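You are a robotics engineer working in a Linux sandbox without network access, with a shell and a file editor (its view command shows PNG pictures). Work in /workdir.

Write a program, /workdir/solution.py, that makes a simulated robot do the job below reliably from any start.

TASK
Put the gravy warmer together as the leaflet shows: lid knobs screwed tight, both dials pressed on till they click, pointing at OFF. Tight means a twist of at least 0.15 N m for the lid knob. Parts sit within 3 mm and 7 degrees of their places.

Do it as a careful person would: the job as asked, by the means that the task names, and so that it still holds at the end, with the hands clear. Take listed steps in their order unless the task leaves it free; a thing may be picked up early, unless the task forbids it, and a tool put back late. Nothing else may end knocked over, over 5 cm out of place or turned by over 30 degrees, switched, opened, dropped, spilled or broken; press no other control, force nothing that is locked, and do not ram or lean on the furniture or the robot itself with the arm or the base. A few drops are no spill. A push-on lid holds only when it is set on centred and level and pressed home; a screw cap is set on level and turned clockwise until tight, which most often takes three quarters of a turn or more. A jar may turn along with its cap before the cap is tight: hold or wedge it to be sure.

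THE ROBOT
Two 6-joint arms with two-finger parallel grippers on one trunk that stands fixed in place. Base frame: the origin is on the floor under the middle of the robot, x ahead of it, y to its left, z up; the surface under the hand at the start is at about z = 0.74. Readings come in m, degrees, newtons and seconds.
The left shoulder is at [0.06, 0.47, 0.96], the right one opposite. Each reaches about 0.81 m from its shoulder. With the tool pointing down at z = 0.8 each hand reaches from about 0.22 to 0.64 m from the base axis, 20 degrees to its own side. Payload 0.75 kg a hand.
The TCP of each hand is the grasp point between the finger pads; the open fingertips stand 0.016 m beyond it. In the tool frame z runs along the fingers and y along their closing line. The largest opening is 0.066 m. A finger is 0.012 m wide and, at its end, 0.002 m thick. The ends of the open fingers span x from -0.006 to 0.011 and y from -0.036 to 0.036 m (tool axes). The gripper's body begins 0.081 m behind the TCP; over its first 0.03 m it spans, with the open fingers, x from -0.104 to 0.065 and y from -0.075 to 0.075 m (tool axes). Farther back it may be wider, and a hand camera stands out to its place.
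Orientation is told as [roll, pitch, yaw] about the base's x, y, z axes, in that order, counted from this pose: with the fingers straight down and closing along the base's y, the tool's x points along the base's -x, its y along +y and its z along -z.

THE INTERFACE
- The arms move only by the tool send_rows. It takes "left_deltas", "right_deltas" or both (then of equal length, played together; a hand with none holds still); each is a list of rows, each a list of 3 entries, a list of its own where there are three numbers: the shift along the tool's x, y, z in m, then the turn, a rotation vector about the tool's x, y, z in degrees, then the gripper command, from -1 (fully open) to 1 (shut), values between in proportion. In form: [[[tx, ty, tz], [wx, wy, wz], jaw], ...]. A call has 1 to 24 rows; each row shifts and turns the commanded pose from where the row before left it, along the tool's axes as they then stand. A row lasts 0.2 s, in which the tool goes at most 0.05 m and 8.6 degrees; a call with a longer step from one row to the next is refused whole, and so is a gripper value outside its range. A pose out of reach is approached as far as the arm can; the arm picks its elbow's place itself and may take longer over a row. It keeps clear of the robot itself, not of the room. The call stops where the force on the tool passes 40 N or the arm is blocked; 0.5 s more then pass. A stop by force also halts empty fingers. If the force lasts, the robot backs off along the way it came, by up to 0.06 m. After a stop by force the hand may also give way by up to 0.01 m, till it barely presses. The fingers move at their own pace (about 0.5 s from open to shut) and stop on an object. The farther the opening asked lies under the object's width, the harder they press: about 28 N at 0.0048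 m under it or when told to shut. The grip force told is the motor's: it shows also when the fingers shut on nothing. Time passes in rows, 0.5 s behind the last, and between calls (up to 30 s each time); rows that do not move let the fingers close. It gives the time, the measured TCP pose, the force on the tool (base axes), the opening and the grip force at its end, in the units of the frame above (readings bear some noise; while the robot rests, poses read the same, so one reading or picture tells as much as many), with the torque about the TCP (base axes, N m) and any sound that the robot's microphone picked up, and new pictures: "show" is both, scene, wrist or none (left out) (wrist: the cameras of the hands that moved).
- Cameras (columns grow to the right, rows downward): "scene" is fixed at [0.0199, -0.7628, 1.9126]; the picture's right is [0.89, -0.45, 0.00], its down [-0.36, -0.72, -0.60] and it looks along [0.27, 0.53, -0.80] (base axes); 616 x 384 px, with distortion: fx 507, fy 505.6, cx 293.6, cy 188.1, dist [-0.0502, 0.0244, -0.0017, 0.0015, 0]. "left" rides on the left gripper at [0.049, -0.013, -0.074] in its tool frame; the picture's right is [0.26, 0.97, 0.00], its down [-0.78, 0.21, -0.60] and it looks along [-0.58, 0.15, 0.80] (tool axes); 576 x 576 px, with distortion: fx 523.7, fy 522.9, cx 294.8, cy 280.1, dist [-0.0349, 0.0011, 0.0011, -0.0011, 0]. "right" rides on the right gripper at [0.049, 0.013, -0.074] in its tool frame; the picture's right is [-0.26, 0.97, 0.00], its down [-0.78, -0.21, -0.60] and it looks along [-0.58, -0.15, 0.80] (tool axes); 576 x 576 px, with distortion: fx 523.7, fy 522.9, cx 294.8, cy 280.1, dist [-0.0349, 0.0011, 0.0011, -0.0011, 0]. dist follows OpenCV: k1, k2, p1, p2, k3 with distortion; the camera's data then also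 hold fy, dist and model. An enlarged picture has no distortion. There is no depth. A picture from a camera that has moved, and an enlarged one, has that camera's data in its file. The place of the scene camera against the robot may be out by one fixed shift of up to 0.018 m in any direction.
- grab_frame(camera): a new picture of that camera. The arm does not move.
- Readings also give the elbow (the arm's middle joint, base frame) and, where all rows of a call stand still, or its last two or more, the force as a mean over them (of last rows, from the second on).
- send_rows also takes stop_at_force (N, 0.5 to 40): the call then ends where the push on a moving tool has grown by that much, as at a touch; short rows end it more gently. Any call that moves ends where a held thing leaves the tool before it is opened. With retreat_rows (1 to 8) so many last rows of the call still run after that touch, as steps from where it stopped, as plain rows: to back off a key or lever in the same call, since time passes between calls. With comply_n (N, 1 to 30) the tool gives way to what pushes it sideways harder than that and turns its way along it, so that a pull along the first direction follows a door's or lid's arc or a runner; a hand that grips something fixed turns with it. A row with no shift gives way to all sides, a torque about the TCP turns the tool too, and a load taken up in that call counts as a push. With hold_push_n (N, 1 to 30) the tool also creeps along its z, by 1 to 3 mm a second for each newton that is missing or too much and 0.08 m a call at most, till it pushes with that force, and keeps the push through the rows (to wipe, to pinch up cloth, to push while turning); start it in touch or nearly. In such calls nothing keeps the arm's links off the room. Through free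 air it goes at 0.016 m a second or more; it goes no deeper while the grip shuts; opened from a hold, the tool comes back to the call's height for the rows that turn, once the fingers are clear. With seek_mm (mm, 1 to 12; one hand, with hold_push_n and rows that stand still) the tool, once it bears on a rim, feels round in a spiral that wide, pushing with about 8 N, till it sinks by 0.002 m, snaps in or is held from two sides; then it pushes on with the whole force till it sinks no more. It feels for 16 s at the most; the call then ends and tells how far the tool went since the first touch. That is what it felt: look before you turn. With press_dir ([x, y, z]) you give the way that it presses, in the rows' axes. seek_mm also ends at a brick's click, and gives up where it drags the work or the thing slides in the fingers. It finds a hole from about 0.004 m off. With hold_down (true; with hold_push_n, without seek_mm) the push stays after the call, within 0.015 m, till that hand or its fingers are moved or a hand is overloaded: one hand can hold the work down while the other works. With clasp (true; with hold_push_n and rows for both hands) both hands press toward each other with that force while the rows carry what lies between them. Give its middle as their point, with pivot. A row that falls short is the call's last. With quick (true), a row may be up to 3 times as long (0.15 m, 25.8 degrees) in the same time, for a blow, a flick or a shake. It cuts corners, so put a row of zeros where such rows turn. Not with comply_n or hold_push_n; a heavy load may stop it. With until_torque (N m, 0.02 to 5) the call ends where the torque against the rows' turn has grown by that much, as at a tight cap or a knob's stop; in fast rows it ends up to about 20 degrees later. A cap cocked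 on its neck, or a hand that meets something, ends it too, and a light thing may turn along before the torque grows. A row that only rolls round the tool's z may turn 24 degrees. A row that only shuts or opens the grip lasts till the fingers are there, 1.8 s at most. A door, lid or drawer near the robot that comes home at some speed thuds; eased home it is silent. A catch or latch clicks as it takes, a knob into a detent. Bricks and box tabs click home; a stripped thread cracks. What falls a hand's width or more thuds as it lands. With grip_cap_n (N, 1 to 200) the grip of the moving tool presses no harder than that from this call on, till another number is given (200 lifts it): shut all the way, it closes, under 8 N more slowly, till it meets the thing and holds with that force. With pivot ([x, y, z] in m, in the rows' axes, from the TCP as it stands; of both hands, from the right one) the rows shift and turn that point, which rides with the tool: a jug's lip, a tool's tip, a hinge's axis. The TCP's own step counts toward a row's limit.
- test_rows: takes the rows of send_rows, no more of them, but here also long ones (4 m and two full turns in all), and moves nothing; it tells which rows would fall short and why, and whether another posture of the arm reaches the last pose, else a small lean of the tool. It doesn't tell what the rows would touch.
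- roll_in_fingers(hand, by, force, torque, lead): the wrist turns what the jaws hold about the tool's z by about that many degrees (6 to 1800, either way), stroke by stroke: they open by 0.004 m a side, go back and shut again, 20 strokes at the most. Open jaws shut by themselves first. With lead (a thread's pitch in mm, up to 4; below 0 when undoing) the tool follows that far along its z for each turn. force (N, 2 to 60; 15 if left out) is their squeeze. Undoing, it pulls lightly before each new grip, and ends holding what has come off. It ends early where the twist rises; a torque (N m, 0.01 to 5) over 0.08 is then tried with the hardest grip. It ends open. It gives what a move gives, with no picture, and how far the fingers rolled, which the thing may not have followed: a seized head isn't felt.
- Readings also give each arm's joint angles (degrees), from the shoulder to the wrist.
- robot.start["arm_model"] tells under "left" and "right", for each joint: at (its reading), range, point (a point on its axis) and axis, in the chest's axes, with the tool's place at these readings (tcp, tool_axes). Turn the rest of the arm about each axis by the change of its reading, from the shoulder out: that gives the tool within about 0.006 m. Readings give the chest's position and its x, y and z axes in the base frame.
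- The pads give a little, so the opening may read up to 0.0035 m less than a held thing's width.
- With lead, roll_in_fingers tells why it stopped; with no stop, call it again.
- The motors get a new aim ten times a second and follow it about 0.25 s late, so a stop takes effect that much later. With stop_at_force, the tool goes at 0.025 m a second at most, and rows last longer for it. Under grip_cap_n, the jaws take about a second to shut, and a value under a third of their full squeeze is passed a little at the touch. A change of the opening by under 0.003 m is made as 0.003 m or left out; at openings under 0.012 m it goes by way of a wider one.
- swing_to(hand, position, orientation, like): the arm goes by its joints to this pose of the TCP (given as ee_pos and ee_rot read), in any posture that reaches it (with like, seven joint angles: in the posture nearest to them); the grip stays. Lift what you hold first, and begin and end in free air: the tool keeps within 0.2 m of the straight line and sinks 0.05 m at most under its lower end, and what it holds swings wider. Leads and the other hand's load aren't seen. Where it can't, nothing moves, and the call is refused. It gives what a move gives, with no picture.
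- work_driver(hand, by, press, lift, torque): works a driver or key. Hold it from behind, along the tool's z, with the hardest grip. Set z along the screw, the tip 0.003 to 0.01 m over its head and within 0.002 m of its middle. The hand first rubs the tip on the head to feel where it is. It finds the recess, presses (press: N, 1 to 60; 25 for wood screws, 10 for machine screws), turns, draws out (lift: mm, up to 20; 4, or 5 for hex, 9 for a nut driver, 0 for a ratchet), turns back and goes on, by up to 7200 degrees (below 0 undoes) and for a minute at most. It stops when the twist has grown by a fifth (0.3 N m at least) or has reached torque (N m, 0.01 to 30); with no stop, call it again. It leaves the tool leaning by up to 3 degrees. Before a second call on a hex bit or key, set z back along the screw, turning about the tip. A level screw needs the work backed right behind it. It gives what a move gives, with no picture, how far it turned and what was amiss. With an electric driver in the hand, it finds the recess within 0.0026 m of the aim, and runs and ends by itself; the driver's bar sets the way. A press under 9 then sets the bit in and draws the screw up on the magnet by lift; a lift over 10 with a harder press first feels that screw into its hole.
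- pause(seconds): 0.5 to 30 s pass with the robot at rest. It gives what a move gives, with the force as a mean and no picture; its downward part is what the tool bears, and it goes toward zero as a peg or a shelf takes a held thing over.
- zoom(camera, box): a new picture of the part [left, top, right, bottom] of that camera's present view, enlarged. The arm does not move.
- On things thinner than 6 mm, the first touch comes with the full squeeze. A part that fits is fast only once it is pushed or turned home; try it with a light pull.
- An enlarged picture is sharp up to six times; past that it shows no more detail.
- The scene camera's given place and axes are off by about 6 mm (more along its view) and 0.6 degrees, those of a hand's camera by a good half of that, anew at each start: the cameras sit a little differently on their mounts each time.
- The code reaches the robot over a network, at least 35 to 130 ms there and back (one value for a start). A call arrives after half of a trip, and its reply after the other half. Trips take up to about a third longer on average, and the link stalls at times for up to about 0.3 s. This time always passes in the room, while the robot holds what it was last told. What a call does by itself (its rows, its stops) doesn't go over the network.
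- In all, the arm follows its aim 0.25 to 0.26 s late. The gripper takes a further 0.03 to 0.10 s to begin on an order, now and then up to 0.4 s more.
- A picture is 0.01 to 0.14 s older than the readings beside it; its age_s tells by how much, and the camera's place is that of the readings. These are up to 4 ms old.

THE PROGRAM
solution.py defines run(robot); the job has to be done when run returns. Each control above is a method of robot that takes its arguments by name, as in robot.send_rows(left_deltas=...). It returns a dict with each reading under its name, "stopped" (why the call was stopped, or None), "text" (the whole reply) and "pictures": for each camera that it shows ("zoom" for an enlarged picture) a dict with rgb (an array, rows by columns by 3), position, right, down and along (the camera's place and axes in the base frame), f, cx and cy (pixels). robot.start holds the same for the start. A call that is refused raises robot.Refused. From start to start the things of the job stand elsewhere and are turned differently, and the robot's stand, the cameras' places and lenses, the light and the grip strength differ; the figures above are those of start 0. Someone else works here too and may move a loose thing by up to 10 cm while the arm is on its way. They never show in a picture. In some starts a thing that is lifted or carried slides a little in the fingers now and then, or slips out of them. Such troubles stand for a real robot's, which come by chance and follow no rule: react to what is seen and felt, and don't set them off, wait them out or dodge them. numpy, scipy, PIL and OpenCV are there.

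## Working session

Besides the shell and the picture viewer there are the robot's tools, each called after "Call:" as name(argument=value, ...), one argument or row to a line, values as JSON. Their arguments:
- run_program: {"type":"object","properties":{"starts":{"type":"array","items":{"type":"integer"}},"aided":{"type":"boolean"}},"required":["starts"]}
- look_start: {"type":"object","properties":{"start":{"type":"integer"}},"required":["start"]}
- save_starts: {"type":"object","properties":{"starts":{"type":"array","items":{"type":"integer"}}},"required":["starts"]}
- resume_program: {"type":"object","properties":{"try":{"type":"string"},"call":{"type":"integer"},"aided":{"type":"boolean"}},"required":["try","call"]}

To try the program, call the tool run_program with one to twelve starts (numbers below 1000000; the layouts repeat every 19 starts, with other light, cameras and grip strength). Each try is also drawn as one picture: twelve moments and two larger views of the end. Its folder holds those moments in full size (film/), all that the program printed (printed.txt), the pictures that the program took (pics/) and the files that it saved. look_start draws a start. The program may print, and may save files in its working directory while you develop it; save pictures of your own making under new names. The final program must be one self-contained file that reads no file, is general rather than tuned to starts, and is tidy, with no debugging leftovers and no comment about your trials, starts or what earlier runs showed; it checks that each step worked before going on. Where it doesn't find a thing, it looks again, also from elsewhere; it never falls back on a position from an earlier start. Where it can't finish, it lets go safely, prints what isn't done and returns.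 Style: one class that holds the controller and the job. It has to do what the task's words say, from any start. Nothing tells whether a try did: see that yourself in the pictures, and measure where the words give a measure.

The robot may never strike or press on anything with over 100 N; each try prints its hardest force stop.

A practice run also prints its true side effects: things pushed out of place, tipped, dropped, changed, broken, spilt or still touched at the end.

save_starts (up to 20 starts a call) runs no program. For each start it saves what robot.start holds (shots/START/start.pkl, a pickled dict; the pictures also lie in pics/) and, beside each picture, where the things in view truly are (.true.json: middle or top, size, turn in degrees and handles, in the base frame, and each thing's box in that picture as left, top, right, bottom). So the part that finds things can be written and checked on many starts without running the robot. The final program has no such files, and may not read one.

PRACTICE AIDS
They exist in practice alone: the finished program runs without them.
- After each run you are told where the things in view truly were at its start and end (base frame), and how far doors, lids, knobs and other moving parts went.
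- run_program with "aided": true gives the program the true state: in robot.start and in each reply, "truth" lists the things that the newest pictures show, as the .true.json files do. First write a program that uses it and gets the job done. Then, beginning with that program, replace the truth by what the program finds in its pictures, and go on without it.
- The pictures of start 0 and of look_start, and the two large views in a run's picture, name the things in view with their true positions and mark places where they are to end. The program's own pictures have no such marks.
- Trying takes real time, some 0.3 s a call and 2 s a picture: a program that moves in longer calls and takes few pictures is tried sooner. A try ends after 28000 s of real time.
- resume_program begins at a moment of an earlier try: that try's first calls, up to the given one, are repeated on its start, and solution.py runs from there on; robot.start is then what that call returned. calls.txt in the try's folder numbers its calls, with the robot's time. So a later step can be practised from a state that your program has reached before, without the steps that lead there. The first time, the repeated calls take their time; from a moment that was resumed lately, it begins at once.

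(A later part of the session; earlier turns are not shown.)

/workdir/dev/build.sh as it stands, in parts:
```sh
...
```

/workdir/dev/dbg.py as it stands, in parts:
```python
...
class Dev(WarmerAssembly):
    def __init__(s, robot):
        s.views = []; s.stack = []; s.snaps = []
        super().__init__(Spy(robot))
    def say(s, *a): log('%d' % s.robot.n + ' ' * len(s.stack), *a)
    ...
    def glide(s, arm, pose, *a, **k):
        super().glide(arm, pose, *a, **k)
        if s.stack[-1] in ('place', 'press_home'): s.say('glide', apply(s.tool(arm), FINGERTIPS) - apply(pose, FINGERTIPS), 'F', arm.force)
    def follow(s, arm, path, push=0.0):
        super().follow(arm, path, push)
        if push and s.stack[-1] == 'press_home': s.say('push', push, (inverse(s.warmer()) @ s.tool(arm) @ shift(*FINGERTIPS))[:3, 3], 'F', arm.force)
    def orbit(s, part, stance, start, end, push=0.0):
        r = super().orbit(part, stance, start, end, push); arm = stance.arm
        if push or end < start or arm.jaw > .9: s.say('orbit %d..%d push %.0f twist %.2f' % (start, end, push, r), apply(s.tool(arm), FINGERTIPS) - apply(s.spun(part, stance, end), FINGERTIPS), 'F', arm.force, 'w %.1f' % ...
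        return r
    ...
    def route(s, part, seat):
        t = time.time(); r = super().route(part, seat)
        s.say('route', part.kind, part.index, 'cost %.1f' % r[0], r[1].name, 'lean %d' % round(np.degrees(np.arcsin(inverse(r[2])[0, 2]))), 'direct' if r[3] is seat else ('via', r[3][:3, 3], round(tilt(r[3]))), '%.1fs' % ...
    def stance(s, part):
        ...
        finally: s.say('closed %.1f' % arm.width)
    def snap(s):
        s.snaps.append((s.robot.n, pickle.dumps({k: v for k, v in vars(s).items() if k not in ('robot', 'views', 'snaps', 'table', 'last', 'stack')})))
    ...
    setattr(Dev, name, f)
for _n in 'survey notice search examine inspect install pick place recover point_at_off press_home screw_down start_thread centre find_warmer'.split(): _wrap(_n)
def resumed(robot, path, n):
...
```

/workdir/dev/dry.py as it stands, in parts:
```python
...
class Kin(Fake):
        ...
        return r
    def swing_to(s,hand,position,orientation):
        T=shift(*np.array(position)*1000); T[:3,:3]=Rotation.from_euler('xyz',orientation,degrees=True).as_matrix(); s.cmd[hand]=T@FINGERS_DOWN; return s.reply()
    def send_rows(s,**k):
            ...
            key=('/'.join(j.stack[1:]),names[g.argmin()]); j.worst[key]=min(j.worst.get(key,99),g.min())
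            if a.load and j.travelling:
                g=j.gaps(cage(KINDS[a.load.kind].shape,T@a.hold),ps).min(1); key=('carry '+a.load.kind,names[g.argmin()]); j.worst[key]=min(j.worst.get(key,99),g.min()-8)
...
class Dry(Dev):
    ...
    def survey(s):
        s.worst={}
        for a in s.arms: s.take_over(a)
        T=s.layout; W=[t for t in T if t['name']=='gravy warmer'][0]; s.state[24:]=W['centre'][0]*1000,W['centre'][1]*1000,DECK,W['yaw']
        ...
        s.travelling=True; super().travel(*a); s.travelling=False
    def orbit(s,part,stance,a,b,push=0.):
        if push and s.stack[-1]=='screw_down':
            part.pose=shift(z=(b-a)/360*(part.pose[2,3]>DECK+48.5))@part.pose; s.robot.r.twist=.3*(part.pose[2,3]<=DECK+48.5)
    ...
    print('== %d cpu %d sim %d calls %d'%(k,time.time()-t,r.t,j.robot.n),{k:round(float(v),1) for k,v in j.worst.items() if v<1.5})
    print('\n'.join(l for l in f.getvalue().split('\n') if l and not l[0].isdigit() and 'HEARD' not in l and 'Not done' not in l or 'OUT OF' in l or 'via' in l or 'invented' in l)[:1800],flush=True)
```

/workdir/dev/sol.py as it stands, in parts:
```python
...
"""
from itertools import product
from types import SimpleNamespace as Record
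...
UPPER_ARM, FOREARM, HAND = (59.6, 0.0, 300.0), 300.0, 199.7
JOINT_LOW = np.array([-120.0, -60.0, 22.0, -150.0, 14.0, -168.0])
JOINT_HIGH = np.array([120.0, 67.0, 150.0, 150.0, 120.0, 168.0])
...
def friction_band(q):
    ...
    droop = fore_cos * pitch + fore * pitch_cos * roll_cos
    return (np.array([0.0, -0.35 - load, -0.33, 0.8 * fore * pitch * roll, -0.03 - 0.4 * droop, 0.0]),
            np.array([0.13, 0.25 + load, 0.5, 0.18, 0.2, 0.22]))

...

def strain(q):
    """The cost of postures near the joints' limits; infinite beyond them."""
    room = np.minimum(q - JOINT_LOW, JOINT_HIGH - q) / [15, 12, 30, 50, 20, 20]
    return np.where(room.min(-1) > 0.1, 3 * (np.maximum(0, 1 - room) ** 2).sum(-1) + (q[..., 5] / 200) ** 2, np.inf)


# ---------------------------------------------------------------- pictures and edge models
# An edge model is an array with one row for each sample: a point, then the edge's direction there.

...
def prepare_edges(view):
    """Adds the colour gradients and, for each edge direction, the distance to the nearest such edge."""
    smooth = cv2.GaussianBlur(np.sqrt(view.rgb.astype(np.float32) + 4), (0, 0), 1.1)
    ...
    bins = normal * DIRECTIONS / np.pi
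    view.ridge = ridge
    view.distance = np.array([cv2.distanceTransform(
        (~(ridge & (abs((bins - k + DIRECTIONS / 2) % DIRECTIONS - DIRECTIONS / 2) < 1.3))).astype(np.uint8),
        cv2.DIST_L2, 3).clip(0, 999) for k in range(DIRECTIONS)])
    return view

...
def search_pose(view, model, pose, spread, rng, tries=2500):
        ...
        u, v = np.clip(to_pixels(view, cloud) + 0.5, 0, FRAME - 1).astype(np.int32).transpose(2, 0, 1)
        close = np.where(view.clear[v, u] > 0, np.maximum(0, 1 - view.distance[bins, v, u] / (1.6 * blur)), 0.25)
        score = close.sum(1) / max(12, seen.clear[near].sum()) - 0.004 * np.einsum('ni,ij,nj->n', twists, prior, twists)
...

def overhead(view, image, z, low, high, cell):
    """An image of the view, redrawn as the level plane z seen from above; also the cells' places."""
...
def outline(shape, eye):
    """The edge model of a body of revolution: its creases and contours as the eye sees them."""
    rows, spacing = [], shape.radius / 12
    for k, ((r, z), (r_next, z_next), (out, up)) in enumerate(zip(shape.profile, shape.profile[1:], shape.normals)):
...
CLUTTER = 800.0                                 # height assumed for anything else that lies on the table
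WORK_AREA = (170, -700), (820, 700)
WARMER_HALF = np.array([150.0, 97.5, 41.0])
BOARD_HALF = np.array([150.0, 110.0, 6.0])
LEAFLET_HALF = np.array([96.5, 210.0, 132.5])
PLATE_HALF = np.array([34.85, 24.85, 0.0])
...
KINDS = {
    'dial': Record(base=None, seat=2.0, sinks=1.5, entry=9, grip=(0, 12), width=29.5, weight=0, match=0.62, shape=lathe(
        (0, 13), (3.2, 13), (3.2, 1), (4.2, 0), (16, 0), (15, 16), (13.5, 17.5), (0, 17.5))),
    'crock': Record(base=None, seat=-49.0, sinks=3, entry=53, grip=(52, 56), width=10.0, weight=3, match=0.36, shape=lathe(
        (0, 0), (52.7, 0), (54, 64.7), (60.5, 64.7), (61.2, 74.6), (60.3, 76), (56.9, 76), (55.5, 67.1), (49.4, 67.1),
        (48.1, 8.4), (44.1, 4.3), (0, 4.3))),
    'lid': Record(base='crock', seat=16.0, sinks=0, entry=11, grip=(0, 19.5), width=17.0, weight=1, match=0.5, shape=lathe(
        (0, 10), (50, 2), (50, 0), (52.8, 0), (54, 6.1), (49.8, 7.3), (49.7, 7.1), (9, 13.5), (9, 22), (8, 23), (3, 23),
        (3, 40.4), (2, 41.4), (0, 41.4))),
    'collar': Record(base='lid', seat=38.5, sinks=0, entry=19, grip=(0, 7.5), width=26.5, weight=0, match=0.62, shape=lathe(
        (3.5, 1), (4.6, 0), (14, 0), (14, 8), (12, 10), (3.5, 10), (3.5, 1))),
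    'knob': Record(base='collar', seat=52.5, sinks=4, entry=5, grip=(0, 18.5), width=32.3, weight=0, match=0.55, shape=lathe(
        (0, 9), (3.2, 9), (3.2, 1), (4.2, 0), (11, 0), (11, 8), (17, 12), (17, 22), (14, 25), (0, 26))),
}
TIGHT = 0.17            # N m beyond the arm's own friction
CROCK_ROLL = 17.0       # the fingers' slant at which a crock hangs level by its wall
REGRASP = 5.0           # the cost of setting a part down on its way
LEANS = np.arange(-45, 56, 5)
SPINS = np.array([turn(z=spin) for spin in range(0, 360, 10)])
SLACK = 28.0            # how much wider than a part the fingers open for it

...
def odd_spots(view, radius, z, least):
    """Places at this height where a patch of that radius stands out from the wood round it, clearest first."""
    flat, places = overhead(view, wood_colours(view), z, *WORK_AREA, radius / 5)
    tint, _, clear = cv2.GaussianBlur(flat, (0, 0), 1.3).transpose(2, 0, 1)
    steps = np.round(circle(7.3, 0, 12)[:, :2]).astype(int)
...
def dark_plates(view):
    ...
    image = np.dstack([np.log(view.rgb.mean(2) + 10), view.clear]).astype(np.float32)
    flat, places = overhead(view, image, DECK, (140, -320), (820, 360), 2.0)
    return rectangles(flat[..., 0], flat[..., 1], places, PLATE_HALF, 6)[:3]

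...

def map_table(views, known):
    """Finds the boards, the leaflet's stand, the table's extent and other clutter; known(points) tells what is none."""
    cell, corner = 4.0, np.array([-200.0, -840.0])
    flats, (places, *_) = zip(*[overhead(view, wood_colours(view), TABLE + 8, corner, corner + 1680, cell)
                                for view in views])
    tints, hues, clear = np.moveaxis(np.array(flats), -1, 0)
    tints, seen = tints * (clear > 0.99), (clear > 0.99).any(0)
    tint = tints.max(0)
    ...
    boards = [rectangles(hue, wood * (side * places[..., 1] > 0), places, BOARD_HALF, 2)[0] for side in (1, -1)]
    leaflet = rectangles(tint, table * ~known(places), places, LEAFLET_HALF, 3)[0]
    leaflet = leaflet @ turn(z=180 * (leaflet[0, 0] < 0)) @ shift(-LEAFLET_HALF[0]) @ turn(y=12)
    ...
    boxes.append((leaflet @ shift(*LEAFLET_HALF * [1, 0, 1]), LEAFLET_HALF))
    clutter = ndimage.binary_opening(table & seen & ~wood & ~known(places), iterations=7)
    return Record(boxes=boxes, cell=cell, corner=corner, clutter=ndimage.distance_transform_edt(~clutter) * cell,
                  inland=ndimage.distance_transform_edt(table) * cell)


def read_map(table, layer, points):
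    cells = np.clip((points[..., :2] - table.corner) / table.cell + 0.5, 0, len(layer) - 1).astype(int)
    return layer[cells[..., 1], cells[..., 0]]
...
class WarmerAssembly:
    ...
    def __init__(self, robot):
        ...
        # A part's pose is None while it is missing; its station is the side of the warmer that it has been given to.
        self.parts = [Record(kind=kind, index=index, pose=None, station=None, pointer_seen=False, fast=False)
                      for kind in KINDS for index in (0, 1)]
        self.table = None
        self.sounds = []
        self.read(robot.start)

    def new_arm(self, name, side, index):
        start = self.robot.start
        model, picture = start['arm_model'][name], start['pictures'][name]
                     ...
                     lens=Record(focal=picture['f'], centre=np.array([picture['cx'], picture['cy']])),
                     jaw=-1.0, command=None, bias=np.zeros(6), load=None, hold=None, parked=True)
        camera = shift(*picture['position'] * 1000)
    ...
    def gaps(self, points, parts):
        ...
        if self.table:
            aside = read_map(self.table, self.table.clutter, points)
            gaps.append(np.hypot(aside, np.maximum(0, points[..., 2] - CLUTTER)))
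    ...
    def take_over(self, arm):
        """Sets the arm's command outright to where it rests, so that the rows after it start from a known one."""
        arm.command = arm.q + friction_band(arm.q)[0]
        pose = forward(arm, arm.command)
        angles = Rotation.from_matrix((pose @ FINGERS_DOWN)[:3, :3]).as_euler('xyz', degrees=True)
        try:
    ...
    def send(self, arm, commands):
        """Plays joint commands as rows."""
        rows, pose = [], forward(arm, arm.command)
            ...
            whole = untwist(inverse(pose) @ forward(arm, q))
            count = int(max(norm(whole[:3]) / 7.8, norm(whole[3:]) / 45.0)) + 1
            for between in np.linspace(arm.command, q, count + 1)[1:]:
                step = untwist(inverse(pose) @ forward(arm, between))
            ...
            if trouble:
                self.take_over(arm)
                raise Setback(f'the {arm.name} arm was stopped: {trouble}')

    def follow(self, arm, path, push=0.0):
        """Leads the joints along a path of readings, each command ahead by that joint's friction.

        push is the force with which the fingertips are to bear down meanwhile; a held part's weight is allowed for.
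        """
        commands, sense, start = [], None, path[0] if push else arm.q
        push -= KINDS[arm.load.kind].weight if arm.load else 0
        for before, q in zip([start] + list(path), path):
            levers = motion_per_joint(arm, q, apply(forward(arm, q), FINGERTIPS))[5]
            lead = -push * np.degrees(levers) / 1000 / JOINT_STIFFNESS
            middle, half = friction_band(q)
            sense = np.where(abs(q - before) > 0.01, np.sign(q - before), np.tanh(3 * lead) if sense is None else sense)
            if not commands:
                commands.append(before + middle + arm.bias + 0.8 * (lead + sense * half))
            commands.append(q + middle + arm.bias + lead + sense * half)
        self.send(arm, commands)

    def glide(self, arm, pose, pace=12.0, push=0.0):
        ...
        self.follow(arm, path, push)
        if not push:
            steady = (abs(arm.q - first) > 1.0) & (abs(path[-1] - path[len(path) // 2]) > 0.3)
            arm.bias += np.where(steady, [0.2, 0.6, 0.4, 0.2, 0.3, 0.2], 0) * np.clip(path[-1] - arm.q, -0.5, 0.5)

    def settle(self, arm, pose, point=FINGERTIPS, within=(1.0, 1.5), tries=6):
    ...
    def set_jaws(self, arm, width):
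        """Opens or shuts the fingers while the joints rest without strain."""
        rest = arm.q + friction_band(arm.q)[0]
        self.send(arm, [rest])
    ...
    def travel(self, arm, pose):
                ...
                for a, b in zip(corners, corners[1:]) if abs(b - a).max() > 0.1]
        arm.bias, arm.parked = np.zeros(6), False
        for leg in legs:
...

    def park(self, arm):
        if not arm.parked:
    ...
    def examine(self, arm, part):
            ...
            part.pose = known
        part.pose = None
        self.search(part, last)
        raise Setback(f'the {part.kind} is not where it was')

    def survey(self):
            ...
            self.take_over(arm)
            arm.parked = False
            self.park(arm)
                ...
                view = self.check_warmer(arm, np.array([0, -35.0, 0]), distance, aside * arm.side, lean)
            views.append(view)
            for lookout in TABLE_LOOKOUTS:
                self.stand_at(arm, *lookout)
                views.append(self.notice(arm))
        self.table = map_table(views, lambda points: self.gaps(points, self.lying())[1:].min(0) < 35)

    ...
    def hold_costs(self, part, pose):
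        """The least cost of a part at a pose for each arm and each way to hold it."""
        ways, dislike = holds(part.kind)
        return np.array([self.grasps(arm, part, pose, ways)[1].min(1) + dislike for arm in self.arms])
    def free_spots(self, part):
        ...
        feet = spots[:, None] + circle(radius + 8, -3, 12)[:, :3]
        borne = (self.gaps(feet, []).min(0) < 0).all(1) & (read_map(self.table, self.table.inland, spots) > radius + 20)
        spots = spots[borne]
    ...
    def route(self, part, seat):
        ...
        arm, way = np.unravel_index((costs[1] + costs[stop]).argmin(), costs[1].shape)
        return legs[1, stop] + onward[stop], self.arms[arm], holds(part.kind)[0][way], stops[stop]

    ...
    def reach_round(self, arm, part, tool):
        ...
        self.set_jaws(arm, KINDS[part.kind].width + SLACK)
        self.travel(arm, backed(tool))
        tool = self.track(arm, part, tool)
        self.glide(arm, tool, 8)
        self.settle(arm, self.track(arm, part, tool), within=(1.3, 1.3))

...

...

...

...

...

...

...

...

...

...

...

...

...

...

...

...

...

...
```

```bash
cd /workdir/dev && cat > e1.py <<'E'
from ed import *
sub('a','[-120.0, -60.0, 22.0, -150.0','[-120.0, -60.0, 30.0, -150.0',
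 'np.array([0.0, -0.35 - load,','np.array([0.0, -0.45 - load,','np.array([0.13, 0.25 + load,','np.array([0.13, 0.15 + load,')
redef('a','strain','''
def strain(q):
    """The cost of postures near the joints' limits or with a stretched elbow; infinite beyond the limits."""
    room = np.minimum(q - JOINT_LOW, JOINT_HIGH - q) / [15, 12, 15, 50, 20, 20]
    stretch = np.tan(np.radians(101 - np.clip(q[..., 2], 20, 101))) ** 2
    cost = 3 * (np.maximum(0, 1 - room) ** 2).sum(-1) + 0.8 * stretch + (q[..., 5] / 200) ** 2
    return np.where(room.min(-1) > 0.1, cost, np.inf)
''')
sub('b','''    view.ridge = ridge
    view.distance = np.array([cv2.distanceTransform(
        (~(ridge & (abs((bins - k + DIRECTIONS / 2) % DIRECTIONS - DIRECTIONS / 2) < 1.3))).astype(np.uint8),
        cv2.DIST_L2, 3).clip(0, 999) for k in range(DIRECTIONS)])
''','''    layers = (ridge & (abs((bins - k + DIRECTIONS / 2) % DIRECTIONS - DIRECTIONS / 2) < 1.3) for k in range(DIRECTIONS))
    view.distance = np.array([cv2.convertScaleAbs(cv2.distanceTransform(np.uint8(~layer), cv2.DIST_L2, 3).clip(0, 85), alpha=3)
                              for layer in layers])
''','for each edge direction, the distance to the nearest such edge."""','for each edge direction, the distance to the nearest such edge in pixel thirds."""',
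'/ (1.6 * blur))','/ np.float32(4.8 * blur))',
'rows, spacing = [], shape.radius / 12','rows, spacing = [], min(shape.radius / 12, norm(eye - shape.middle) / 60)')
sub('c','grip=(0, 12), width','grip=(0, 8.5, 3.5), width','grip=(52, 56)','grip=(52, 56, 0)','grip=(0, 19.5)','grip=(0, 18, 1.5)','grip=(0, 7.5)','grip=(0, 5, 2.5)','grip=(0, 18.5)','grip=(0, 17, 1.5)',
 'seat=-49.0, sinks=3, entry=53','seat=-47.0, sinks=5, entry=51','SLACK = 28.0','SLACK = 20.0',
 'LEANS = np.arange(-45, 56, 5)\n','LEANS = np.arange(-45, 56, 5)\nSTEEP_LEANS = np.arange(70, 311, 15)\n','TIGHT = 0.17','TIGHT = 0.18')
redef('c','holds','''
def holds(part):
    """The ways to hold a part, as its pose in the tool frame, and what each costs for a poor view of its seat."""
    radius, middle, rise = KINDS[part.kind].grip
    leans = LEANS if tilt(part.pose) < 60 else np.r_[LEANS, wrap(STEEP_LEANS)]
    ways, tools = list(product(sorted({-radius, radius}), leans)), []
    for aside, lean in ways:
        height = middle + np.interp(abs(lean), (0, 55, 125, 180), (rise, rise + 1.2, -rise - 1.2, -rise))
        tools.append(shift(0, aside, height) @ turn(x=-np.sign(aside) * CROCK_ROLL) @ hand_pose(0, lean)
                     @ shift(-FINGERTIPS[0], 0, -12))
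    return np.linalg.inv(tools), np.array([min(1, 0.4 * ((lean - 15) / 40) ** 2) for _, lean in ways])
''')
sub('d','jaw=-1.0, command=None, bias=np.zeros(6), load','jaw=-1.0, command=None, bias=np.zeros(6), drag=np.zeros(6), load',
 'pointer_seen=False, fast=False)\n                      for','pointer_seen=False, fast=False,\n                             stance=None, twists=[]) for',
 '''        self.read(robot.start)
''','''        self.read(robot.start)
        for arm in self.arms:
            arm.command = arm.q
''',
 '''                self.take_over(arm)
                raise''','''                arm.command = arm.q
                self.take_over(arm)
                raise''',
 'arm.bias, arm.parked = np.zeros(6), False','arm.parked = False')
redef('d','take_over','''
    @staticmethod
    def lead(arm, q, sense=0.0, push=0.0):
        """How far the command has to lead the readings for joints that move in that sense, or rest where it is 0.

        push is the force with which the fingertips are to bear down; a held part's weight is allowed for.
        """
        push -= KINDS[arm.load.kind].weight if arm.load else 0
        levers = np.degrees(motion_per_joint(arm, q, apply(forward(arm, q), FINGERTIPS))[5]) / 1000
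        middle, half = friction_band(q)
        return middle + arm.bias + sense * (half + arm.drag) - push * levers / JOINT_STIFFNESS

    def take_over(self, arm):
        """Sets the arm's command outright to where it rests, so that the rows after it start from a known one."""
        command = arm.q + self.lead(arm, arm.q)
        pose = forward(arm, command)
        angles = Rotation.from_matrix((pose @ FINGERS_DOWN)[:3, :3]).as_euler('xyz', degrees=True)
        with suppress(self.robot.Refused):
            self.read(self.robot.swing_to(hand=arm.name, position=(pose[:3, 3] / 1000).tolist(),
                                          orientation=angles.tolist(), like=np.insert(command * arm.signs, 2, 0).tolist()))
            arm.command = command
''')
sub('a','from itertools','from contextlib import suppress\nfrom itertools')
sub('d','''            count = int(max(norm(whole[:3]) / 7.8, norm(whole[3:]) / 45.0)) + 1
''','''            elbow_pace = 0.9 + 0.16 * max(0, min(q[2], arm.command[2]) - 38)
            count = int(max(norm(whole[:3]) / 7.8, norm(whole[3:]) / 45.0, abs(q - arm.command)[2] / elbow_pace)) + 1
''','"""Plays joint commands as rows."""','"""Plays joint commands as rows, slowly where the elbow is stretched: there its drag reads as a large force."""')
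redef('d','follow','''
    def follow(self, arm, path, push=0.0):
        """Leads the joints along a path of readings, and learns their friction from where a free move ends."""
        commands, first = [], arm.q
        sense = np.tanh(3 * (self.lead(arm, first, push=push) - self.lead(arm, first)))
        for before, q in zip([path[0] if push else first] + list(path), path):
            sense = np.where(abs(q - before) > 0.01, np.sign(q - before), sense)
            if not commands:
                commands.append(before + self.lead(arm, before, 0.8 * sense, 0.8 * push))
            commands.append(q + self.lead(arm, q, sense, push))
        self.send(arm, commands)
        if not push:
            steady = (abs(arm.q - first) > 1.0) & (sense * (path[-1] - path[len(path) // 2]) > 0.3)
            miss = steady * np.clip(path[-1] - arm.q, -0.5, 0.5) * 0.08
            arm.bias, arm.drag = arm.bias + miss, np.maximum(arm.drag + sense * miss, -0.5 * friction_band(first)[1])
''')
sub('d','''        if not push:
            steady = (abs(arm.q - first) > 1.0) & (abs(path[-1] - path[len(path) // 2]) > 0.3)
            arm.bias += np.where(steady, [0.2, 0.6, 0.4, 0.2, 0.3, 0.2], 0) * np.clip(path[-1] - arm.q, -0.5, 0.5)
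''','')
redef('d','settle','''
    def settle(self, arm, pose, point=FINGERTIPS, within=(1.0, 1.5)):
        """Nudges single joints until a point of the tool is near enough its place: (sideways, in height)."""
        goal, boost, last = apply(pose, point), np.zeros(6), np.zeros(6)
        weights = np.r_[np.full(3, 0.5), 1 / within[0], 1 / within[0], 1 / within[1]]
        for leniency in (1, 1, 1, 1.2, 1.4, 1.6, 1.9, 2.2, 2.6, 3, 3, 3):
            tool = self.tool(arm)
            miss = np.r_[untwist(pose @ inverse(tool))[:3], goal - apply(tool, point)] * weights
            if max(norm(miss[:3]), norm(miss[3:5]), abs(miss[5])) < leniency:
                return
            slopes, choices = motion_per_joint(arm, arm.q + self.state[arm.offsets], goal) * weights[:, None], []
            for free in ([0, 4], [0], [4], [1], [0, 1], [1, 4], [0, 1, 4], [0, 3, 4, 5], [0, 1, 3, 4, 5], range(6)):
                step, some = np.zeros(6), slopes[:, free]
                step[free] = np.linalg.solve(some.T @ some + 0.05 * np.eye(len(free)), some.T @ miss)
                fuss = (step != 0) @ [0.1, 0.2, 0.6, 0.1, 0.1, 0.05]
                choices.append((norm(slopes @ step - miss) ** 2 + fuss, step))
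            step = min(choices, key=lambda choice: choice[0])[1]
            sense, before = np.sign(step), arm.q
            boost = np.where(sense == last, boost, 0)
            self.send(arm, [arm.q + step + self.lead(arm, arm.q, 0.9 * sense) + sense * boost])
            stuck = sense * (arm.q - before) < 0.4 * abs(step)
            boost, last = np.where(stuck, boost + [0.05, 0.12, 0.12, 0.12, 0.1, 0.12], boost / 2), sense
        raise Setback(f'the {arm.name} hand does not get to its place')
''')
sub('d','rest = arm.q + friction_band(arm.q)[0]','rest = arm.q + self.lead(arm, arm.q)')
sub('d','''    def park(self, arm):''','''    def approach(self, arm, pose):
        """Travels to a pose in free air from which fine work begins."""
        self.travel(arm, pose)
        self.take_over(arm)

    def park(self, arm):''')
sub('e','''            views.append(view)
            for lookout in TABLE_LOOKOUTS:
                self.stand_at(arm, *lookout)
                views.append(self.notice(arm))
        self.table = map_table(views, ''','''            sheets.append(wood_from_above(view))
            for lookout in TABLE_LOOKOUTS:
                self.stand_at(arm, *lookout)
                sheets.append(wood_from_above(self.notice(arm)))
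        self.table = map_table(sheets, ''','        views = []\n','        sheets = []\n')
sub('c','''def map_table(views, known):''','''def wood_from_above(view):
    return sample(wood_colours(view), project(view, MAP))


def map_table(sheets, known):''','''    cell, corner = 4.0, np.array([-200.0, -840.0])
    flats, (places, *_) = zip(*[overhead(view, wood_colours(view), TABLE + 8, corner, corner + 1680, cell)
                                for view in views])
    tints, hues, clear = np.moveaxis(np.array(flats), -1, 0)
''','''    places, (tints, hues, clear) = MAP, np.moveaxis(np.array(sheets), -1, 0)
    unknown = ~np.array([known(row) for row in places])
''','table * ~known(places)','table * unknown','~wood & ~known(places)','~wood & unknown',
 '''    return Record(boxes=boxes, cell=cell, corner=corner, clutter=ndimage.distance_transform_edt(~clutter) * cell,
                  inland=ndimage.distance_transform_edt(table) * cell)''','''    return Record(boxes=boxes, clutter=ndimage.distance_transform_edt(~clutter) * MAP_CELL,
                  inland=ndimage.distance_transform_edt(table) * MAP_CELL)''',
 '''def read_map(table, layer, points):
    cells = np.clip((points[..., :2] - table.corner) / table.cell + 0.5''','''def read_map(layer, points):
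    cells = np.clip((points[..., :2] - MAP[0, 0, :2]) / MAP_CELL + 0.5''',
 'WORK_AREA = (170, -700), (820, 700)\n','WORK_AREA = (170, -700), (820, 700)\nMAP_CELL = 4.0\nMAP = level_grid(TABLE + 8, (-200, -840), (1480, 840), MAP_CELL)\n',
 '''    flat, places = overhead(view, wood_colours(view), z, *WORK_AREA, radius / 5)
''','''    places = level_grid(z, *WORK_AREA, radius / 5)
    flat = sample(wood_colours(view), project(view, places))
''','''    flat, places = overhead(view, image, DECK, (140, -320), (820, 360), 2.0)
''','''    places = level_grid(DECK, (140, -320), (820, 360), 2.0)
    flat = sample(image, project(view, places))
''')
redef('b','overhead','''
def level_grid(z, low, high, cell):
    """The cells' places of a map of the level plane z."""
    return np.dstack(np.meshgrid(np.arange(low[0], high[0], cell), np.arange(low[1], high[1], cell), [z]))
''')
sub('d','read_map(self.table, self.table.clutter','read_map(self.table.clutter')
sub('f','read_map(self.table, self.table.inland','read_map(self.table.inland','ways, dislike = holds(part.kind)','ways, dislike = holds(part)','holds(part.kind)[0][way]','holds(part)[0][way]',
 '        self.travel(arm, backed(tool))\n','        self.approach(arm, backed(tool))\n','within=(1.3, 1.3)','within=(1.3, 1.2)',
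 'shift(z=KINDS[part.kind].entry + 18) @ self.tool(arm)','shift(z=self.entry(part, part.pose) + 18) @ self.tool(arm)')
redef('f','grasps','''
    def entry(self, part, pose):
        """How far straight up or down a part has to go at a pose."""
        return KINDS[part.kind].entry if self.on_warmer(pose) else 6

    def grasps(self, arm, part, pose, ways, lifted=True):
        """Tool poses and their costs for a part at a pose: a row for each way to hold it, a column for each spin."""
        tools = pose @ SPINS[None] @ np.linalg.inv(ways)[:, None]
        parts = self.lying(part) + [Record(kind=part.kind, pose=pose)]
        costs = self.pose_costs(arm, tools.reshape(-1, 4, 4), KINDS[part.kind].width + SLACK, 2.5, parts)
        costs = costs.reshape(len(ways), -1)
        if lifted:
            above = shift(z=self.entry(part, pose) + 25) @ tools
            costs += 0.3 * (1 + KINDS[part.kind].weight) * strain(self.readings_for(arm, above))
        return tools, costs
''')
sub('f','''        kind = KINDS[arm.load.kind]
        if not self.on_warmer(goal):
            return np.zeros(3)
''','''        kind = KINDS[arm.load.kind]
''')
redef('f','place','''
    def lower(self, arm, goal, height):
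        """Lowers the held part gently to a height above a goal; returns how far above the goal it then is."""
        for extra in (0, 3):
            self.glide(arm, shift(z=height - extra) @ goal @ inverse(arm.hold), 4, push=2.5)
            if (arm.load.pose - goal)[2, 3] < height + 2:
                break
        return (arm.load.pose - goal)[2, 3]

    def place(self, arm, seat):
        """Sets the held part on a seat on the warmer, steering by sight."""
        part, entry = arm.load, KINDS[arm.load.kind].entry
        goal = seat = self.best_grasp(arm, part, seat, arm.hold) @ arm.hold

        def above(height):
            return shift(z=height) @ goal @ inverse(arm.hold)

        self.approach(arm, above(entry + 32))
        for nudge in ((0, 0), (0, 0), (1.5, 0), (-0.8, 1.3), (-0.8, -1.3)):
            self.measure_load(arm)
            self.glide(arm, above(entry + 17), 8)
            goal = shift(*nudge) @ shift(*self.base_offset(arm, seat)) @ seat
            self.glide(arm, above(entry + 6), 5)
            self.measure_load(arm)
            self.settle(arm, above(entry + 4.5), arm.hold[:3, 3], (0.7, 2.5))
            if entry < 12 or self.lower(arm, goal, entry - 8) < entry - 4:
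                self.lower(arm, goal, 0)
                self.measure_load(arm)
                if (part.pose - goal)[2, 3] < 2.8:
                    return
            self.glide(arm, above(entry + 28), 7)
        raise Setback(f'the {part.kind} does not go down')

    def put_down(self, arm, goal):
        """Leaves the held part at a free spot."""
        if goal[2, 3] < DECK - 20 and self.on_warmer(goal):
            self.place(arm, goal)
        else:
            goal = self.best_grasp(arm, arm.load, goal, arm.hold) @ arm.hold
            self.approach(arm, shift(z=35) @ goal @ inverse(arm.hold))
            self.measure(arm, arm.load, 4.0, 2.0)
            self.lower(arm, goal, -1)
        self.let_go(arm)
''')
redef('f','let_go','''
    def let_go(self, arm):
        self.set_jaws(arm, arm.width + SLACK * (arm.jaw > 0.9))
        arm.load = None
        self.withdraw(arm)
        self.set_jaws(arm, OPENING)
''')
sub('f','''                self.place(arm, stop)
                if final:
                    return arm
                self.let_go(arm)
''','''                if final:
                    self.place(arm, stop)
                    return arm
                self.put_down(arm, stop)
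''')
redef('f','recover','''
    def recover(self):
        """After a setback: sets down what a hand still holds, and draws the hands clear."""
        for arm in self.arms:
            part = arm.load
            if part:
                self.set_jaws(arm, 0)
                if arm.width < KINDS[part.kind].width / 2:
                    part.lost_at, part.pose, arm.load = middle_of(part), None, None
            if arm.load:
                self.glide(arm, shift(z=self.entry(part, part.pose) + 10) @ self.tool(arm), 5)
                stops = [shift(*spot) for spot in self.free_spots(part)]
                self.put_down(arm, min(stops, key=lambda stop: self.grasps(arm, part, stop, arm.hold[None])[1].min()))
            elif not arm.parked:
                self.let_go(arm)
''')
sub('d','stance=None, twists=[])','lost_at=None, stance=None, twists=[])')
sub('g','holds(part.kind)[0], []','holds(part)[0], []','shift(*part.pose[:3, 3]), ways)[1]','shift(*part.pose[:3, 3]), ways, lifted=False)[1]',
 '        self.travel(arm, backed(tool))\n','        self.approach(arm, backed(tool))\n',
 'self.settle(stance.arm, self.track(stance.arm, part, self.spun(part, stance, spin)))','self.settle(stance.arm, self.track(stance.arm, part, self.spun(part, stance, spin)), within=(1.2, 1.8))',
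 'self.glide(arm, shift(z=-1) @ tool, 3)','self.glide(arm, tool, 3, push=1.5)',
 '''            self.orbit(dial, stance, middle - half, spin)
''','''            self.orbit(dial, stance, middle - half, spin, push=0.5)
''','''        self.withdraw(arm)
        self.set_jaws(arm, OPENING)
        return arm

    def press''','''        self.let_go(arm)
        return arm

    def press''','''        self.withdraw(arm)
        self.set_jaws(arm, OPENING)
        if not dial.fast''','''        self.let_go(arm)
        if not dial.fast''')
redef('g','orbit','''
    def orbit(self, part, stance, start, end, push=0.0, drift=(0, 0)):
        """Swings the hand about a part's axis from one spin to another; returns the twist that it then feels."""
        arm, rows = stance.arm, abs(end - start) / (4.5 if push else 7.0)
        tools = [shift(*share * np.array(drift)) @ self.spun(part, stance, start + (end - start) * share)
                 for share in np.r_[0, eased(rows)]]
        self.follow(arm, self.readings_for(arm, tools), push)
        return arm.torque[2] + np.cross((self.tool(arm) - part.pose)[:3, 3] / 1000, arm.force)[2]
''')
redef('g','start_thread','''
    def start_thread(self, arm):
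        """Turns the knob that has just been set on its stud as far as the present grip allows."""
        knob, arm.load = arm.load, None
        axis = Record(pose=shift(*knob.pose[:3, 3]))
        stance = Record(arm=arm, hold=inverse(self.tool(arm)) @ axis.pose)
        costs = self.grasps(arm, knob, axis.pose, stance.hold[None], lifted=False)[1][0]
        steps = np.cumprod(costs[:-13:-1] < costs[0] + 3).sum()
        knob.stance, knob.twists = None, []
        self.orbit(axis, stance, 0, -10 * steps, push=5.0)
''')
redef('g','screw_down','''
    @staticmethod
    def firm_strokes(knob):
        """How many strokes in a row have met a tight knob's twist, counted beyond that of the first, free strokes."""
        return int(np.cumprod([felt - np.median(knob.twists[:5]) > TIGHT for felt in knob.twists[::-1]]).sum())

    def offsets(self, station):
        """How far the crock and the lid stand from the middle of their well."""
        return [(apply(self.fitted(kind, station).pose, UP * height) - apply(self.warmer(), WELLS[station]))[:2]
                for kind, height in (('crock', 72), ('lid', 6))]

    def wind(self, knob):
        """Turns a knob clockwise for some strokes, each of which also steers the lid toward its middle.

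        The hand bears down meanwhile, which keeps the lid from turning along until the twist is well past tight.
        """
        stance, (crock, lid) = knob.stance, self.offsets(knob.station)
        arm, spin = stance.arm, stance.high
        self.reach_round(arm, knob, self.spun(knob, stance, spin))
        home, habit = knob.pose[:2, 3] + crock / 2 - lid, np.zeros(2)
        for stroke in range(12):
            firm = self.firm_strokes(knob)
            if stroke and (firm >= 3 or stroke >= 9 and not firm):
                break
            start = min(stance.high, stance.low + 70) if firm else stance.high
            if stroke:
                self.orbit(knob, stance, spin, start)
            self.regrip(knob, stance, start)
            miss = np.clip(home - knob.pose[:2, 3], -2, 2)
            habit = np.clip(habit + 0.4 * miss, -1.5, 1.5)
            overdue = len(knob.twists) * (stance.high - stance.low) > 1900
            spin, push = stance.low, 14.0 if firm or overdue else 10.0
            knob.twists.append(self.orbit(knob, stance, start, spin, push, miss + habit))
            self.set_jaws(arm, KINDS['knob'].width + SLACK)
        self.let_go(arm)

    def screw_down(self, knob):
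        """Winds a knob on until it sits on its collar and has held against three firm twists; then centres the lid."""
        stance = knob.stance = knob.stance or self.stance(knob)
        while not knob.fast:
            if (len(knob.twists) - 4) * (stance.high - stance.low) > 2800:
                raise Setback('the knob does not get tight')
            self.wind(knob)
            self.verify(stance.arm, knob)
            gap = (knob.pose - self.fitted('collar', knob.station).pose)[2, 3] - KINDS['collar'].shape.height
            knob.fast = self.firm_strokes(knob) >= 3 and gap < 1.2
        for leeway in (1.6, 1.8, 2.0, 2.2):
            crock, lid = self.offsets(knob.station)
            if max(norm(crock) - 0.4, norm(lid), norm(lid - crock)) > leeway:
                self.centre(knob)
                self.verify(stance.arm, knob)
''')
redef('g','centre','''
    def centre(self, knob):
        """Slides a lid by its knob to the middle of the well, after nudging the crock there if that stands off."""
        stance, (crock, lid) = knob.stance, self.offsets(knob.station)
        arm, spin = stance.arm, (stance.low + stance.high) / 2
        self.reach_round(arm, knob, self.spun(knob, stance, spin))
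        well = knob.pose[:2, 3] - lid
        for goal in [well - 2 * unit(crock), well] if norm(crock) > 1.7 else [well + crock / 2]:
            for _ in range(3):
                if norm(goal - knob.pose[:2, 3]) > 0.8:
                    self.regrip(knob, stance, spin)
                    self.measure(arm, knob, 1.5, 2.0)
                    miss = np.clip(goal - knob.pose[:2, 3], -6, 6)
                    self.settle(arm, shift(*miss + 0.4 * unit(miss)) @ self.tool(arm), within=(0.7, 2.5))
                    self.set_jaws(arm, KINDS['knob'].width + SLACK)
                    self.measure(arm, knob, 1.5, 2.0)
        self.let_go(arm)
''')
sub('g','for leeway in (1.6, 1.8, 2.0, 2.2):','for limit in (1.6, 1.8, 2.0, 2.2):','norm(lid - crock)) > leeway','norm(lid - crock)) > limit')
redef('g','seated','''
    def seated(self, part):
        """Whether a part is down in its well or crock, or on its shaft or stud."""
        if part.pose is None:
            return False
        kind, (x, y, z) = KINDS[part.kind], (part.pose - self.seat(part.kind, part.station))[:3, 3]
        low, high = -kind.sinks - 4, 3.5 - kind.sinks * (part.kind == 'crock')
        return np.hypot(x, y) < 7 and low < z < high and tilt(part.pose) < min(6.5, 150 / kind.shape.radius)
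''')
sub('g','''        if not self.seated(part):
            part.fast = False
            raise''','''        if not self.seated(part):
            raise''','''                if attempt:
                    self.recover()
                arm = self.nearer_arm(self.seat(part.kind, part.station)[:3, 3])
                if not self.seated(part):
                    arm = self.bring(part)
''','''                if attempt:
                    self.recover()
                if part.pose is None:
                    self.search(part, part.lost_at)
                arm = self.nearer_arm(self.seat(part.kind, part.station)[:3, 3])
                if self.on_warmer(part.pose):
                    self.inspect(arm, part.station, part)
                if not self.seated(part):
                    part.fast = False
                    arm = self.bring(part)
''','''                    self.let_go(arm)
                self.verify(arm, part)
''','''                    self.let_go(arm)
                    self.verify(arm, part)
''','self.verify(self.screw_down(part), part)','self.screw_down(part)')
sub('e','''        part.pose = None
        self.search(part, last)
''','''        part.pose, part.lost_at = None, last
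        self.search(part, last)
''')
sub('/workdir/dev/dbg.py','''def orbit(s, part, stance, start, end, push=0.0):
        r = super().orbit(part, stance, start, end, push)''','''def orbit(s, part, stance, start, end, push=0.0, drift=(0, 0)):
        r = super().orbit(part, stance, start, end, push, drift)''',"'F', arm.force, 'w %.1f' % arm.width)","'dr', np.array(drift), 'F', arm.force.round(), 'e%d' % arm.q[2])",
 "start_thread centre find_warmer","start_thread centre find_warmer wind put_down","('place', 'press_home'): s.say","('place', 'press_home', 'put_down'): s.say","'F', arm.force)\n    def follow","'F', arm.force.round(), 'e%d' % arm.q[2])\n    def follow",
 "    def snap(s):","""    def take_over(s, arm):
        n, b = s.robot.n, s.tool(arm); super().take_over(arm)
        d = (s.tool(arm) - b)[:3, 3]
        if n == s.robot.n or norm(d) > 1.5: s.say('sync', 'REFUSED' if n == s.robot.n else d)
    def offsets(s, st):
        r = super().offsets(st); s.say('offsets', *r); return r
    def snap(s):""")
sub('/workdir/dev/dry.py',"def swing_to(s,hand,position,orientation):","def swing_to(s,hand,position,orientation,like):","def orbit(s,part,stance,a,b,push=0.):\n        if push and s.stack[-1]=='screw_down'","def orbit(s,part,stance,a,b,push=0.,drift=(0,0)):\n        if push and s.stack[-1]=='wind'")
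E
python3 e1.py && cd .. && dev/build.sh dev/main.py && dev/dry.sh 2 8 18 7
```

```text
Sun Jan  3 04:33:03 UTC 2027
== 2 cpu 0 sim 0 calls 2 {}
Traceback (most recent call last):
  File "scipy/spatial/transform/_rotation.pyx", line 541, in scipy.spatial.transform._rotation._format_angles
ValueError: Expected `angles` to be at most 2-dimensional with width equal to number of axes specified, got (21, 36, 2) for shape
== 8 cpu 0 sim 0 calls 2 {}
Traceback (most recent call last):
  File "scipy/spatial/transform/_rotation.pyx", line 541, in scipy.spatial.transform._rotation._format_angles
ValueError: Expected `angles` to be at most 2-dimensional with width equal to number of axes specified, got (38, 36, 2) for shape
== 18 cpu 0 sim 0 calls 2 {}
2 invented collar
Traceback (most recent call last):
  File "scipy/spatial/transform/_rotation.pyx", line 541, in scipy.spatial.transform._rotation._format_angles
ValueError: Expected `angles` to be at most 2-dimensional with width equal to number of axes specified, got (21, 36, 2) for shape
== 7 cpu 0 sim 0 calls 2 {}
Traceback (most recent call last):
  File "scipy/spatial/transform/_rotation.pyx", line 541, in scipy.spatial.transform._rotation._format_angles
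ValueError: Expected `angles` to be at most 2-dimensional with width equal to number of axes specified, got (21, 36, 2) for shape
```

```bash
cd /workdir/dev && cat > e2.py <<'E'
from ed import *
sub('f','''        tools = pose @ SPINS[None] @ np.linalg.inv(ways)[:, None]
''','''        tools = (pose @ SPINS[None] @ np.linalg.inv(ways)[:, None]).reshape(-1, 4, 4)
''','self.pose_costs(arm, tools.reshape(-1, 4, 4), KINDS','self.pose_costs(arm, tools, KINDS','''        costs = costs.reshape(len(ways), -1)
''','','        return tools, costs\n','        return tools.reshape(len(ways), -1, 4, 4), costs.reshape(len(ways), -1)\n')
sub('/workdir/dev/dry.py',"or 'via' in l or 'invented' in l)","or 'via' in l and l.split(' ')[1]=='' or 'invented' in l or 'stance' in l or '  route crock' in l)")
sub('/workdir/dev/dbg.py',"'lean %d' % round(np.degrees(np.arcsin(inverse(r[2])[0, 2])))","'lean %d' % round(np.degrees(np.arctan2(r[2][2, 0], -r[2][0, 0])))")
E
python3 e2.py && cd .. && dev/build.sh dev/main.py && dev/dry.sh 2 8 18 7
```

```text
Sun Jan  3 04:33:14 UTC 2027
== 2 cpu 37 sim 1275 calls 648 {('point_at_off', 'dial'): -1.0, ('', 'knob'): -1.0, ('screw_down/wind', 'knob'): -1.0}
25   stance left lean 0 170.0 460.0
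86   stance left lean 40 280.0 370.0
129  route crock 0 cost 4.7 left lean 30 direct 0.4s
154  route crock 1 cost 2.6 right lean 25 direct 0.6s
299   stance left lean 50 290.0 350.0
514   stance right lean 40 350.0 470.0
The gravy warmer is put together.
== 8 cpu 47 sim 1223 calls 623 {('pick', 'board'): 1.3, ('point_at_off', 'dial'): -0.4, ('', 'knob'): -1.0, ('screw_down/wind', 'knob'): -1.0}
67   stance right lean -5 250.0 550.0
105  route crock 0 cost 2.1 left lean 25 direct 0.6s
129  route crock 1 cost 1.0 right lean 20 direct 0.6s
272   stance left lean 45 280.0 360.0
473   stance right lean 40 340.0 450.0
The gravy warmer is put together.
== 7 cpu 47 sim 1122 calls 553 {('point_at_off', 'dial'): -1.0, ('carry crock', 'leaflet'): -5.4, ('pick', 'warmer'): 1.5, ('', 'knob'): -1.0, ('screw_down/wind', 'knob'): -1.0}
26   stance left lean 35 270.0 360.0
85   stance left lean -5 160.0 450.0
122  route crock 1 cost 10.1 right lean 30 ('via', array([395.1, 147.2, 775. ]), 0) 3.6s
148  route crock 1 cost 3.6 left lean 25 direct 1.0s
172  route crock 0 cost 0.5 left lean 10 direct 1.0s
311   stance left lean -15 170.0 460.0
419   stance left lean 40 260.0 380.0
The gravy warmer is put together.
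== 18 cpu 72 sim 1277 calls 653 {('point_at_off', 'dial'): -1.0, ('put_down', 'knob'): -6.2, ('', 'knob'): -1.0, ('screw_down/wind', 'knob'): -1.0}
2 invented collar
25   stance left lean -5 160.0 460.0
85   stance left lean 35 270.0 380.0
128  route crock 0 cost 2.9 left lean 25 direct 0.6s
152  route crock 1 cost 0.7 right lean 15 direct 1.0s
271  route knob 1 cost 10.9 right lean 145 ('via', array([ 467.7, -362.8,  769. ]), 90) 11.0s
316   stance left lean 50 280.0 360.0
518   stance right lean 35 350.0 470.0
The gravy warmer is put together.
```

```bash
cd /workdir && grep "route dial" v/dry8.txt; grep -A22 "^271  route" v/dry18.txt | cut -c1-120; dev/dry.sh 0 1 3 4 5 6 9 10 11 12 13 14 15 16 17 | sed "s/('point_at_off', 'dial'): -[01].[0-9],* *//; s/('', 'knob'): -1.0,* *//; s/('screw_down.wind', 'knob'): -1.0//" | grep -v "put together\|invented" | awk '/stance/{printf " [%s %s %d]", $3,$5,$7-$6; next} /route/{printf " {%s %s %s %s %s %s%s%s}",$3,$6,$7,$9,$10,$11,$12,$13; next} {printf "\n%s",$0}'
```

```text
2 route dial 0 cost 4.5 left lean 55 direct 0.6s
2 route dial 1 cost 0.7 right lean 15 direct 0.6s
2 route dial 0 cost 6.4 left lean 70 direct 0.6s
2 route dial 1 cost 1.6 right lean 30 direct 0.5s
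2  route dial 0 cost 4.5 left lean 55 direct 0.4s
44  route dial 1 cost 0.7 right lean 15 direct 0.6s
271  route knob 1 cost 10.9 right lean 145 ('via', array([ 467.7, -362.8,  769. ]), 90) 11.0s
271  > examine right knob0 t=467
272  > pick right knob0 t=471
277   settle 0 [-0.  0. -0.] [-0.  0. -0.]
279   closed 32.3
280  > put_down right t=485
285   glide [0. 0. 0.] F [0 0 0] e105
288   glide [ 0.  -0.   0.1] F [0 0 0] e106
290  > examine right knob0 t=501
292  route knob 1 cost 2.2 right lean 55 direct 0.3s
292  > inspect right collar0 t=508
293  > examine right knob0 t=511
294  > pick right knob0 t=515
299   settle 0 [ 0.  0. -0.] [ 0.  0. -0.]
301   closed 32.3
302  > place right t=527
307   glide [-0.  0. -0.] F [0 0 0] e64
308   glide [-0.  0.  0.] F [0 0 0] e64
308   settle 0 [-0.   0.   1.5] [-0.   0.   1.5]
309   glide [-0.  0.  0.] F [0 0 0] e65
309  > start_thread right t=540
310   orbit 0..-10 push 5 twist 0.00 [ 0. -0.  0.] dr [0 0] F [0 0 0] e70
315  > inspect right knob0 t=548

== 1 cpu 34 sim 1098 calls 552 {('', 'knob'): -0.8, } {crock 1.1 left 20 direct 0.7s} {crock 1.0 right 20 direct 0.8s} [right 40 110] [left 35 140]
== 0 cpu 35 sim 1096 calls 534 {} {crock 2.1 right 25 direct 0.6s} {crock 0.6 left 15 direct 1.0s} [left 0 290] [right 45 90]
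== 3 cpu 35 sim 1159 calls 559 {} [left -10 280] [left 40 100] {crock 2.0 left 25 direct 0.7s} {crock 1.1 right 20 direct 1.1s} [right 45 90] [left -5 300]
== 4 cpu 39 sim 1106 calls 531 {('', 'knob'): -0.8, } [left -25 290] [left -10 300] {crock 0.7 right 15 direct 1.1s} {crock 0.6 left 10 direct 1.0s} [right 35 130] [left -5 300]
== 5 cpu 33 sim 1122 calls 574 {} [right 0 280] {crock 1.2 right 20 direct 0.7s} {crock 0.9 left 20 direct 0.7s} [right 40 90] [left 35 120]
== 6 cpu 37 sim 1276 calls 649 {} [right -5 280] [right 40 80] {crock 3.2 right 25 direct 0.5s} {crock 1.7 left 25 direct 0.9s} [right 50 80] [right 35 130]
== 10 cpu 53 sim 1065 calls 512 {('travel', 'lid'): -0.8, ('pick', 'crock'): -1.4, ('pick', 'lid'): -2.3, ('', 'knob'): -0.8, } [right -20 300] {crock 1.1 left 20 direct 0.8s} {crock 0.6 right 10 direct 1.1s} [left 35 120] [right -5 290]
== 9 cpu 95 sim 411 calls 263 {('put_down', 'dial'): -4.8, } {dial 7.7 right 10 ('via', array([320.,-5.,740.]),} [left 0 280] {crock 1.9 right 25 direct 1.0s} {crock 1.0 left 10 direct 1.0s}
collar on the cream side: the left arm cannot get at the collar
collar on the cream side: the left arm cannot get at the collar
collar on the cream side: the left arm cannot get at the collar
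collar on the cream side: the left arm cannot get at the collar
collar on the cream side: the left arm cannot get at the collar
collar on the cream side: the left arm cannot get at the collar
collar on the cream side: the left arm cannot get at the collar
Stopped: the collar on the cream side could not be fitted.
== 11 cpu 39 sim 1236 calls 646 {} [right 35 130] [left 0 280] {crock 2.1 right 25 direct 0.3s} {crock 1.4 left 20 direct 0.4s} [right 45 80] [left 40 90]
== 12 cpu 39 sim 976 calls 447 {('', 'knob'): -0.8, ('screw_down/wind', 'knob'): -0.2} {crock 0.7 left 15 direct 0.8s} {crock 0.6 right 10 direct 1.4s} [left 0 290] [right 0 290]
== 13 cpu 38 sim 1070 calls 512 {('pick', 'board'): 1.2, } [right -5 290] {crock 0.9 right 20 direct 1.1s} {crock 0.9 left 20 direct 0.7s} [right 35 130] [left 0 290]
== 15 cpu 28 sim 1232 calls 634 {} [left -5 290] [left 40 80] {crock 4.1 left 30 direct 0.8s} {crock 0.8 right 15 direct 0.8s} [right 45 80] [right 35 120]
== 14 cpu 40 sim 1216 calls 631 {} [left 0 290] {crock 2.3 right 25 direct 0.7s} {crock 1.5 left 20 direct 0.5s} [right 45 70] [left 45 100]
== 17 cpu 40 sim 1152 calls 576 {} [right 0 290] {crock 1.3 left 20 direct 0.7s} {crock 1.1 right 20 direct 0.8s} [right 40 100] [left 40 100]
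== 16 cpu 52 sim 1277 calls 669 {('pick', 'warmer'): 1.5, } [right 45 60] [right 35 120] {crock 9.6 right 25 ('via', array([453.,74.9,} {crock 4.5 left 25 direct 0.8s} {crock 0.8 left 20 direct 1.0s} [left 45 70] [left 35 150]
```

```bash
cd /workdir/dev && python3 - <<'E'
from ed import *
sub('/workdir/dev/dry.py',"            if a.load and j.travelling:","            if g.min()<0 and key[1] in('crock','lid','warmer','leaflet'): j.say('TOUCH',key,pts[j.gaps(apply(T,pts),ps).min(0).argmin()],T[:3,3],T[:3,2])\n            if a.load and j.travelling:")
E
./dry.sh 10 >/dev/null; grep -B4 TOUCH ../v/dry10.txt | head -30; grep "route collar" ../v/dry10.txt
```

```text
199  route collar 1 cost 20.2 right lean -5 direct 6.8s
199  > inspect right lid1 t=336
199  > examine right collar1 t=336
200  > pick right collar1 t=338
206   TOUCH ('pick', 'lid') [-104.  -25.  -81.] [ 566.9 -170.   776.2] [ 0.1  0.  -1. ]
206   TOUCH ('pick', 'lid') [-82.5 -25.  -81. ] [ 567.3 -170.   769.6] [ 0.1  0.  -1. ]
206   TOUCH ('pick', 'crock') [-104.    0.  -81.] [ 567.6 -170.   764.3] [ 0.1  0.  -1. ]
207   settle 0 [0. 0. 0.] [0. 0. 0.]
209   closed 26.5
209   TOUCH ('pick', 'lid') [-82.5 -25.  -81. ] [ 567.9 -170.   771.5] [ 0.1  0.  -1. ]
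199 route collar 0 cost 1.1 left lean 20 direct 0.5s
199 route collar 1 cost 20.2 right lean -5 direct 6.7s
199 route collar 0 cost 3.3 left lean 45 direct 0.6s
199 route collar 1 cost 26.7 right lean -5 ('via', array([350., -50., 822.]), 0) 6.7s
199  route collar 1 cost 20.2 right lean -5 direct 6.8s
224  route collar 0 cost 1.1 left lean 20 direct 0.4s
```

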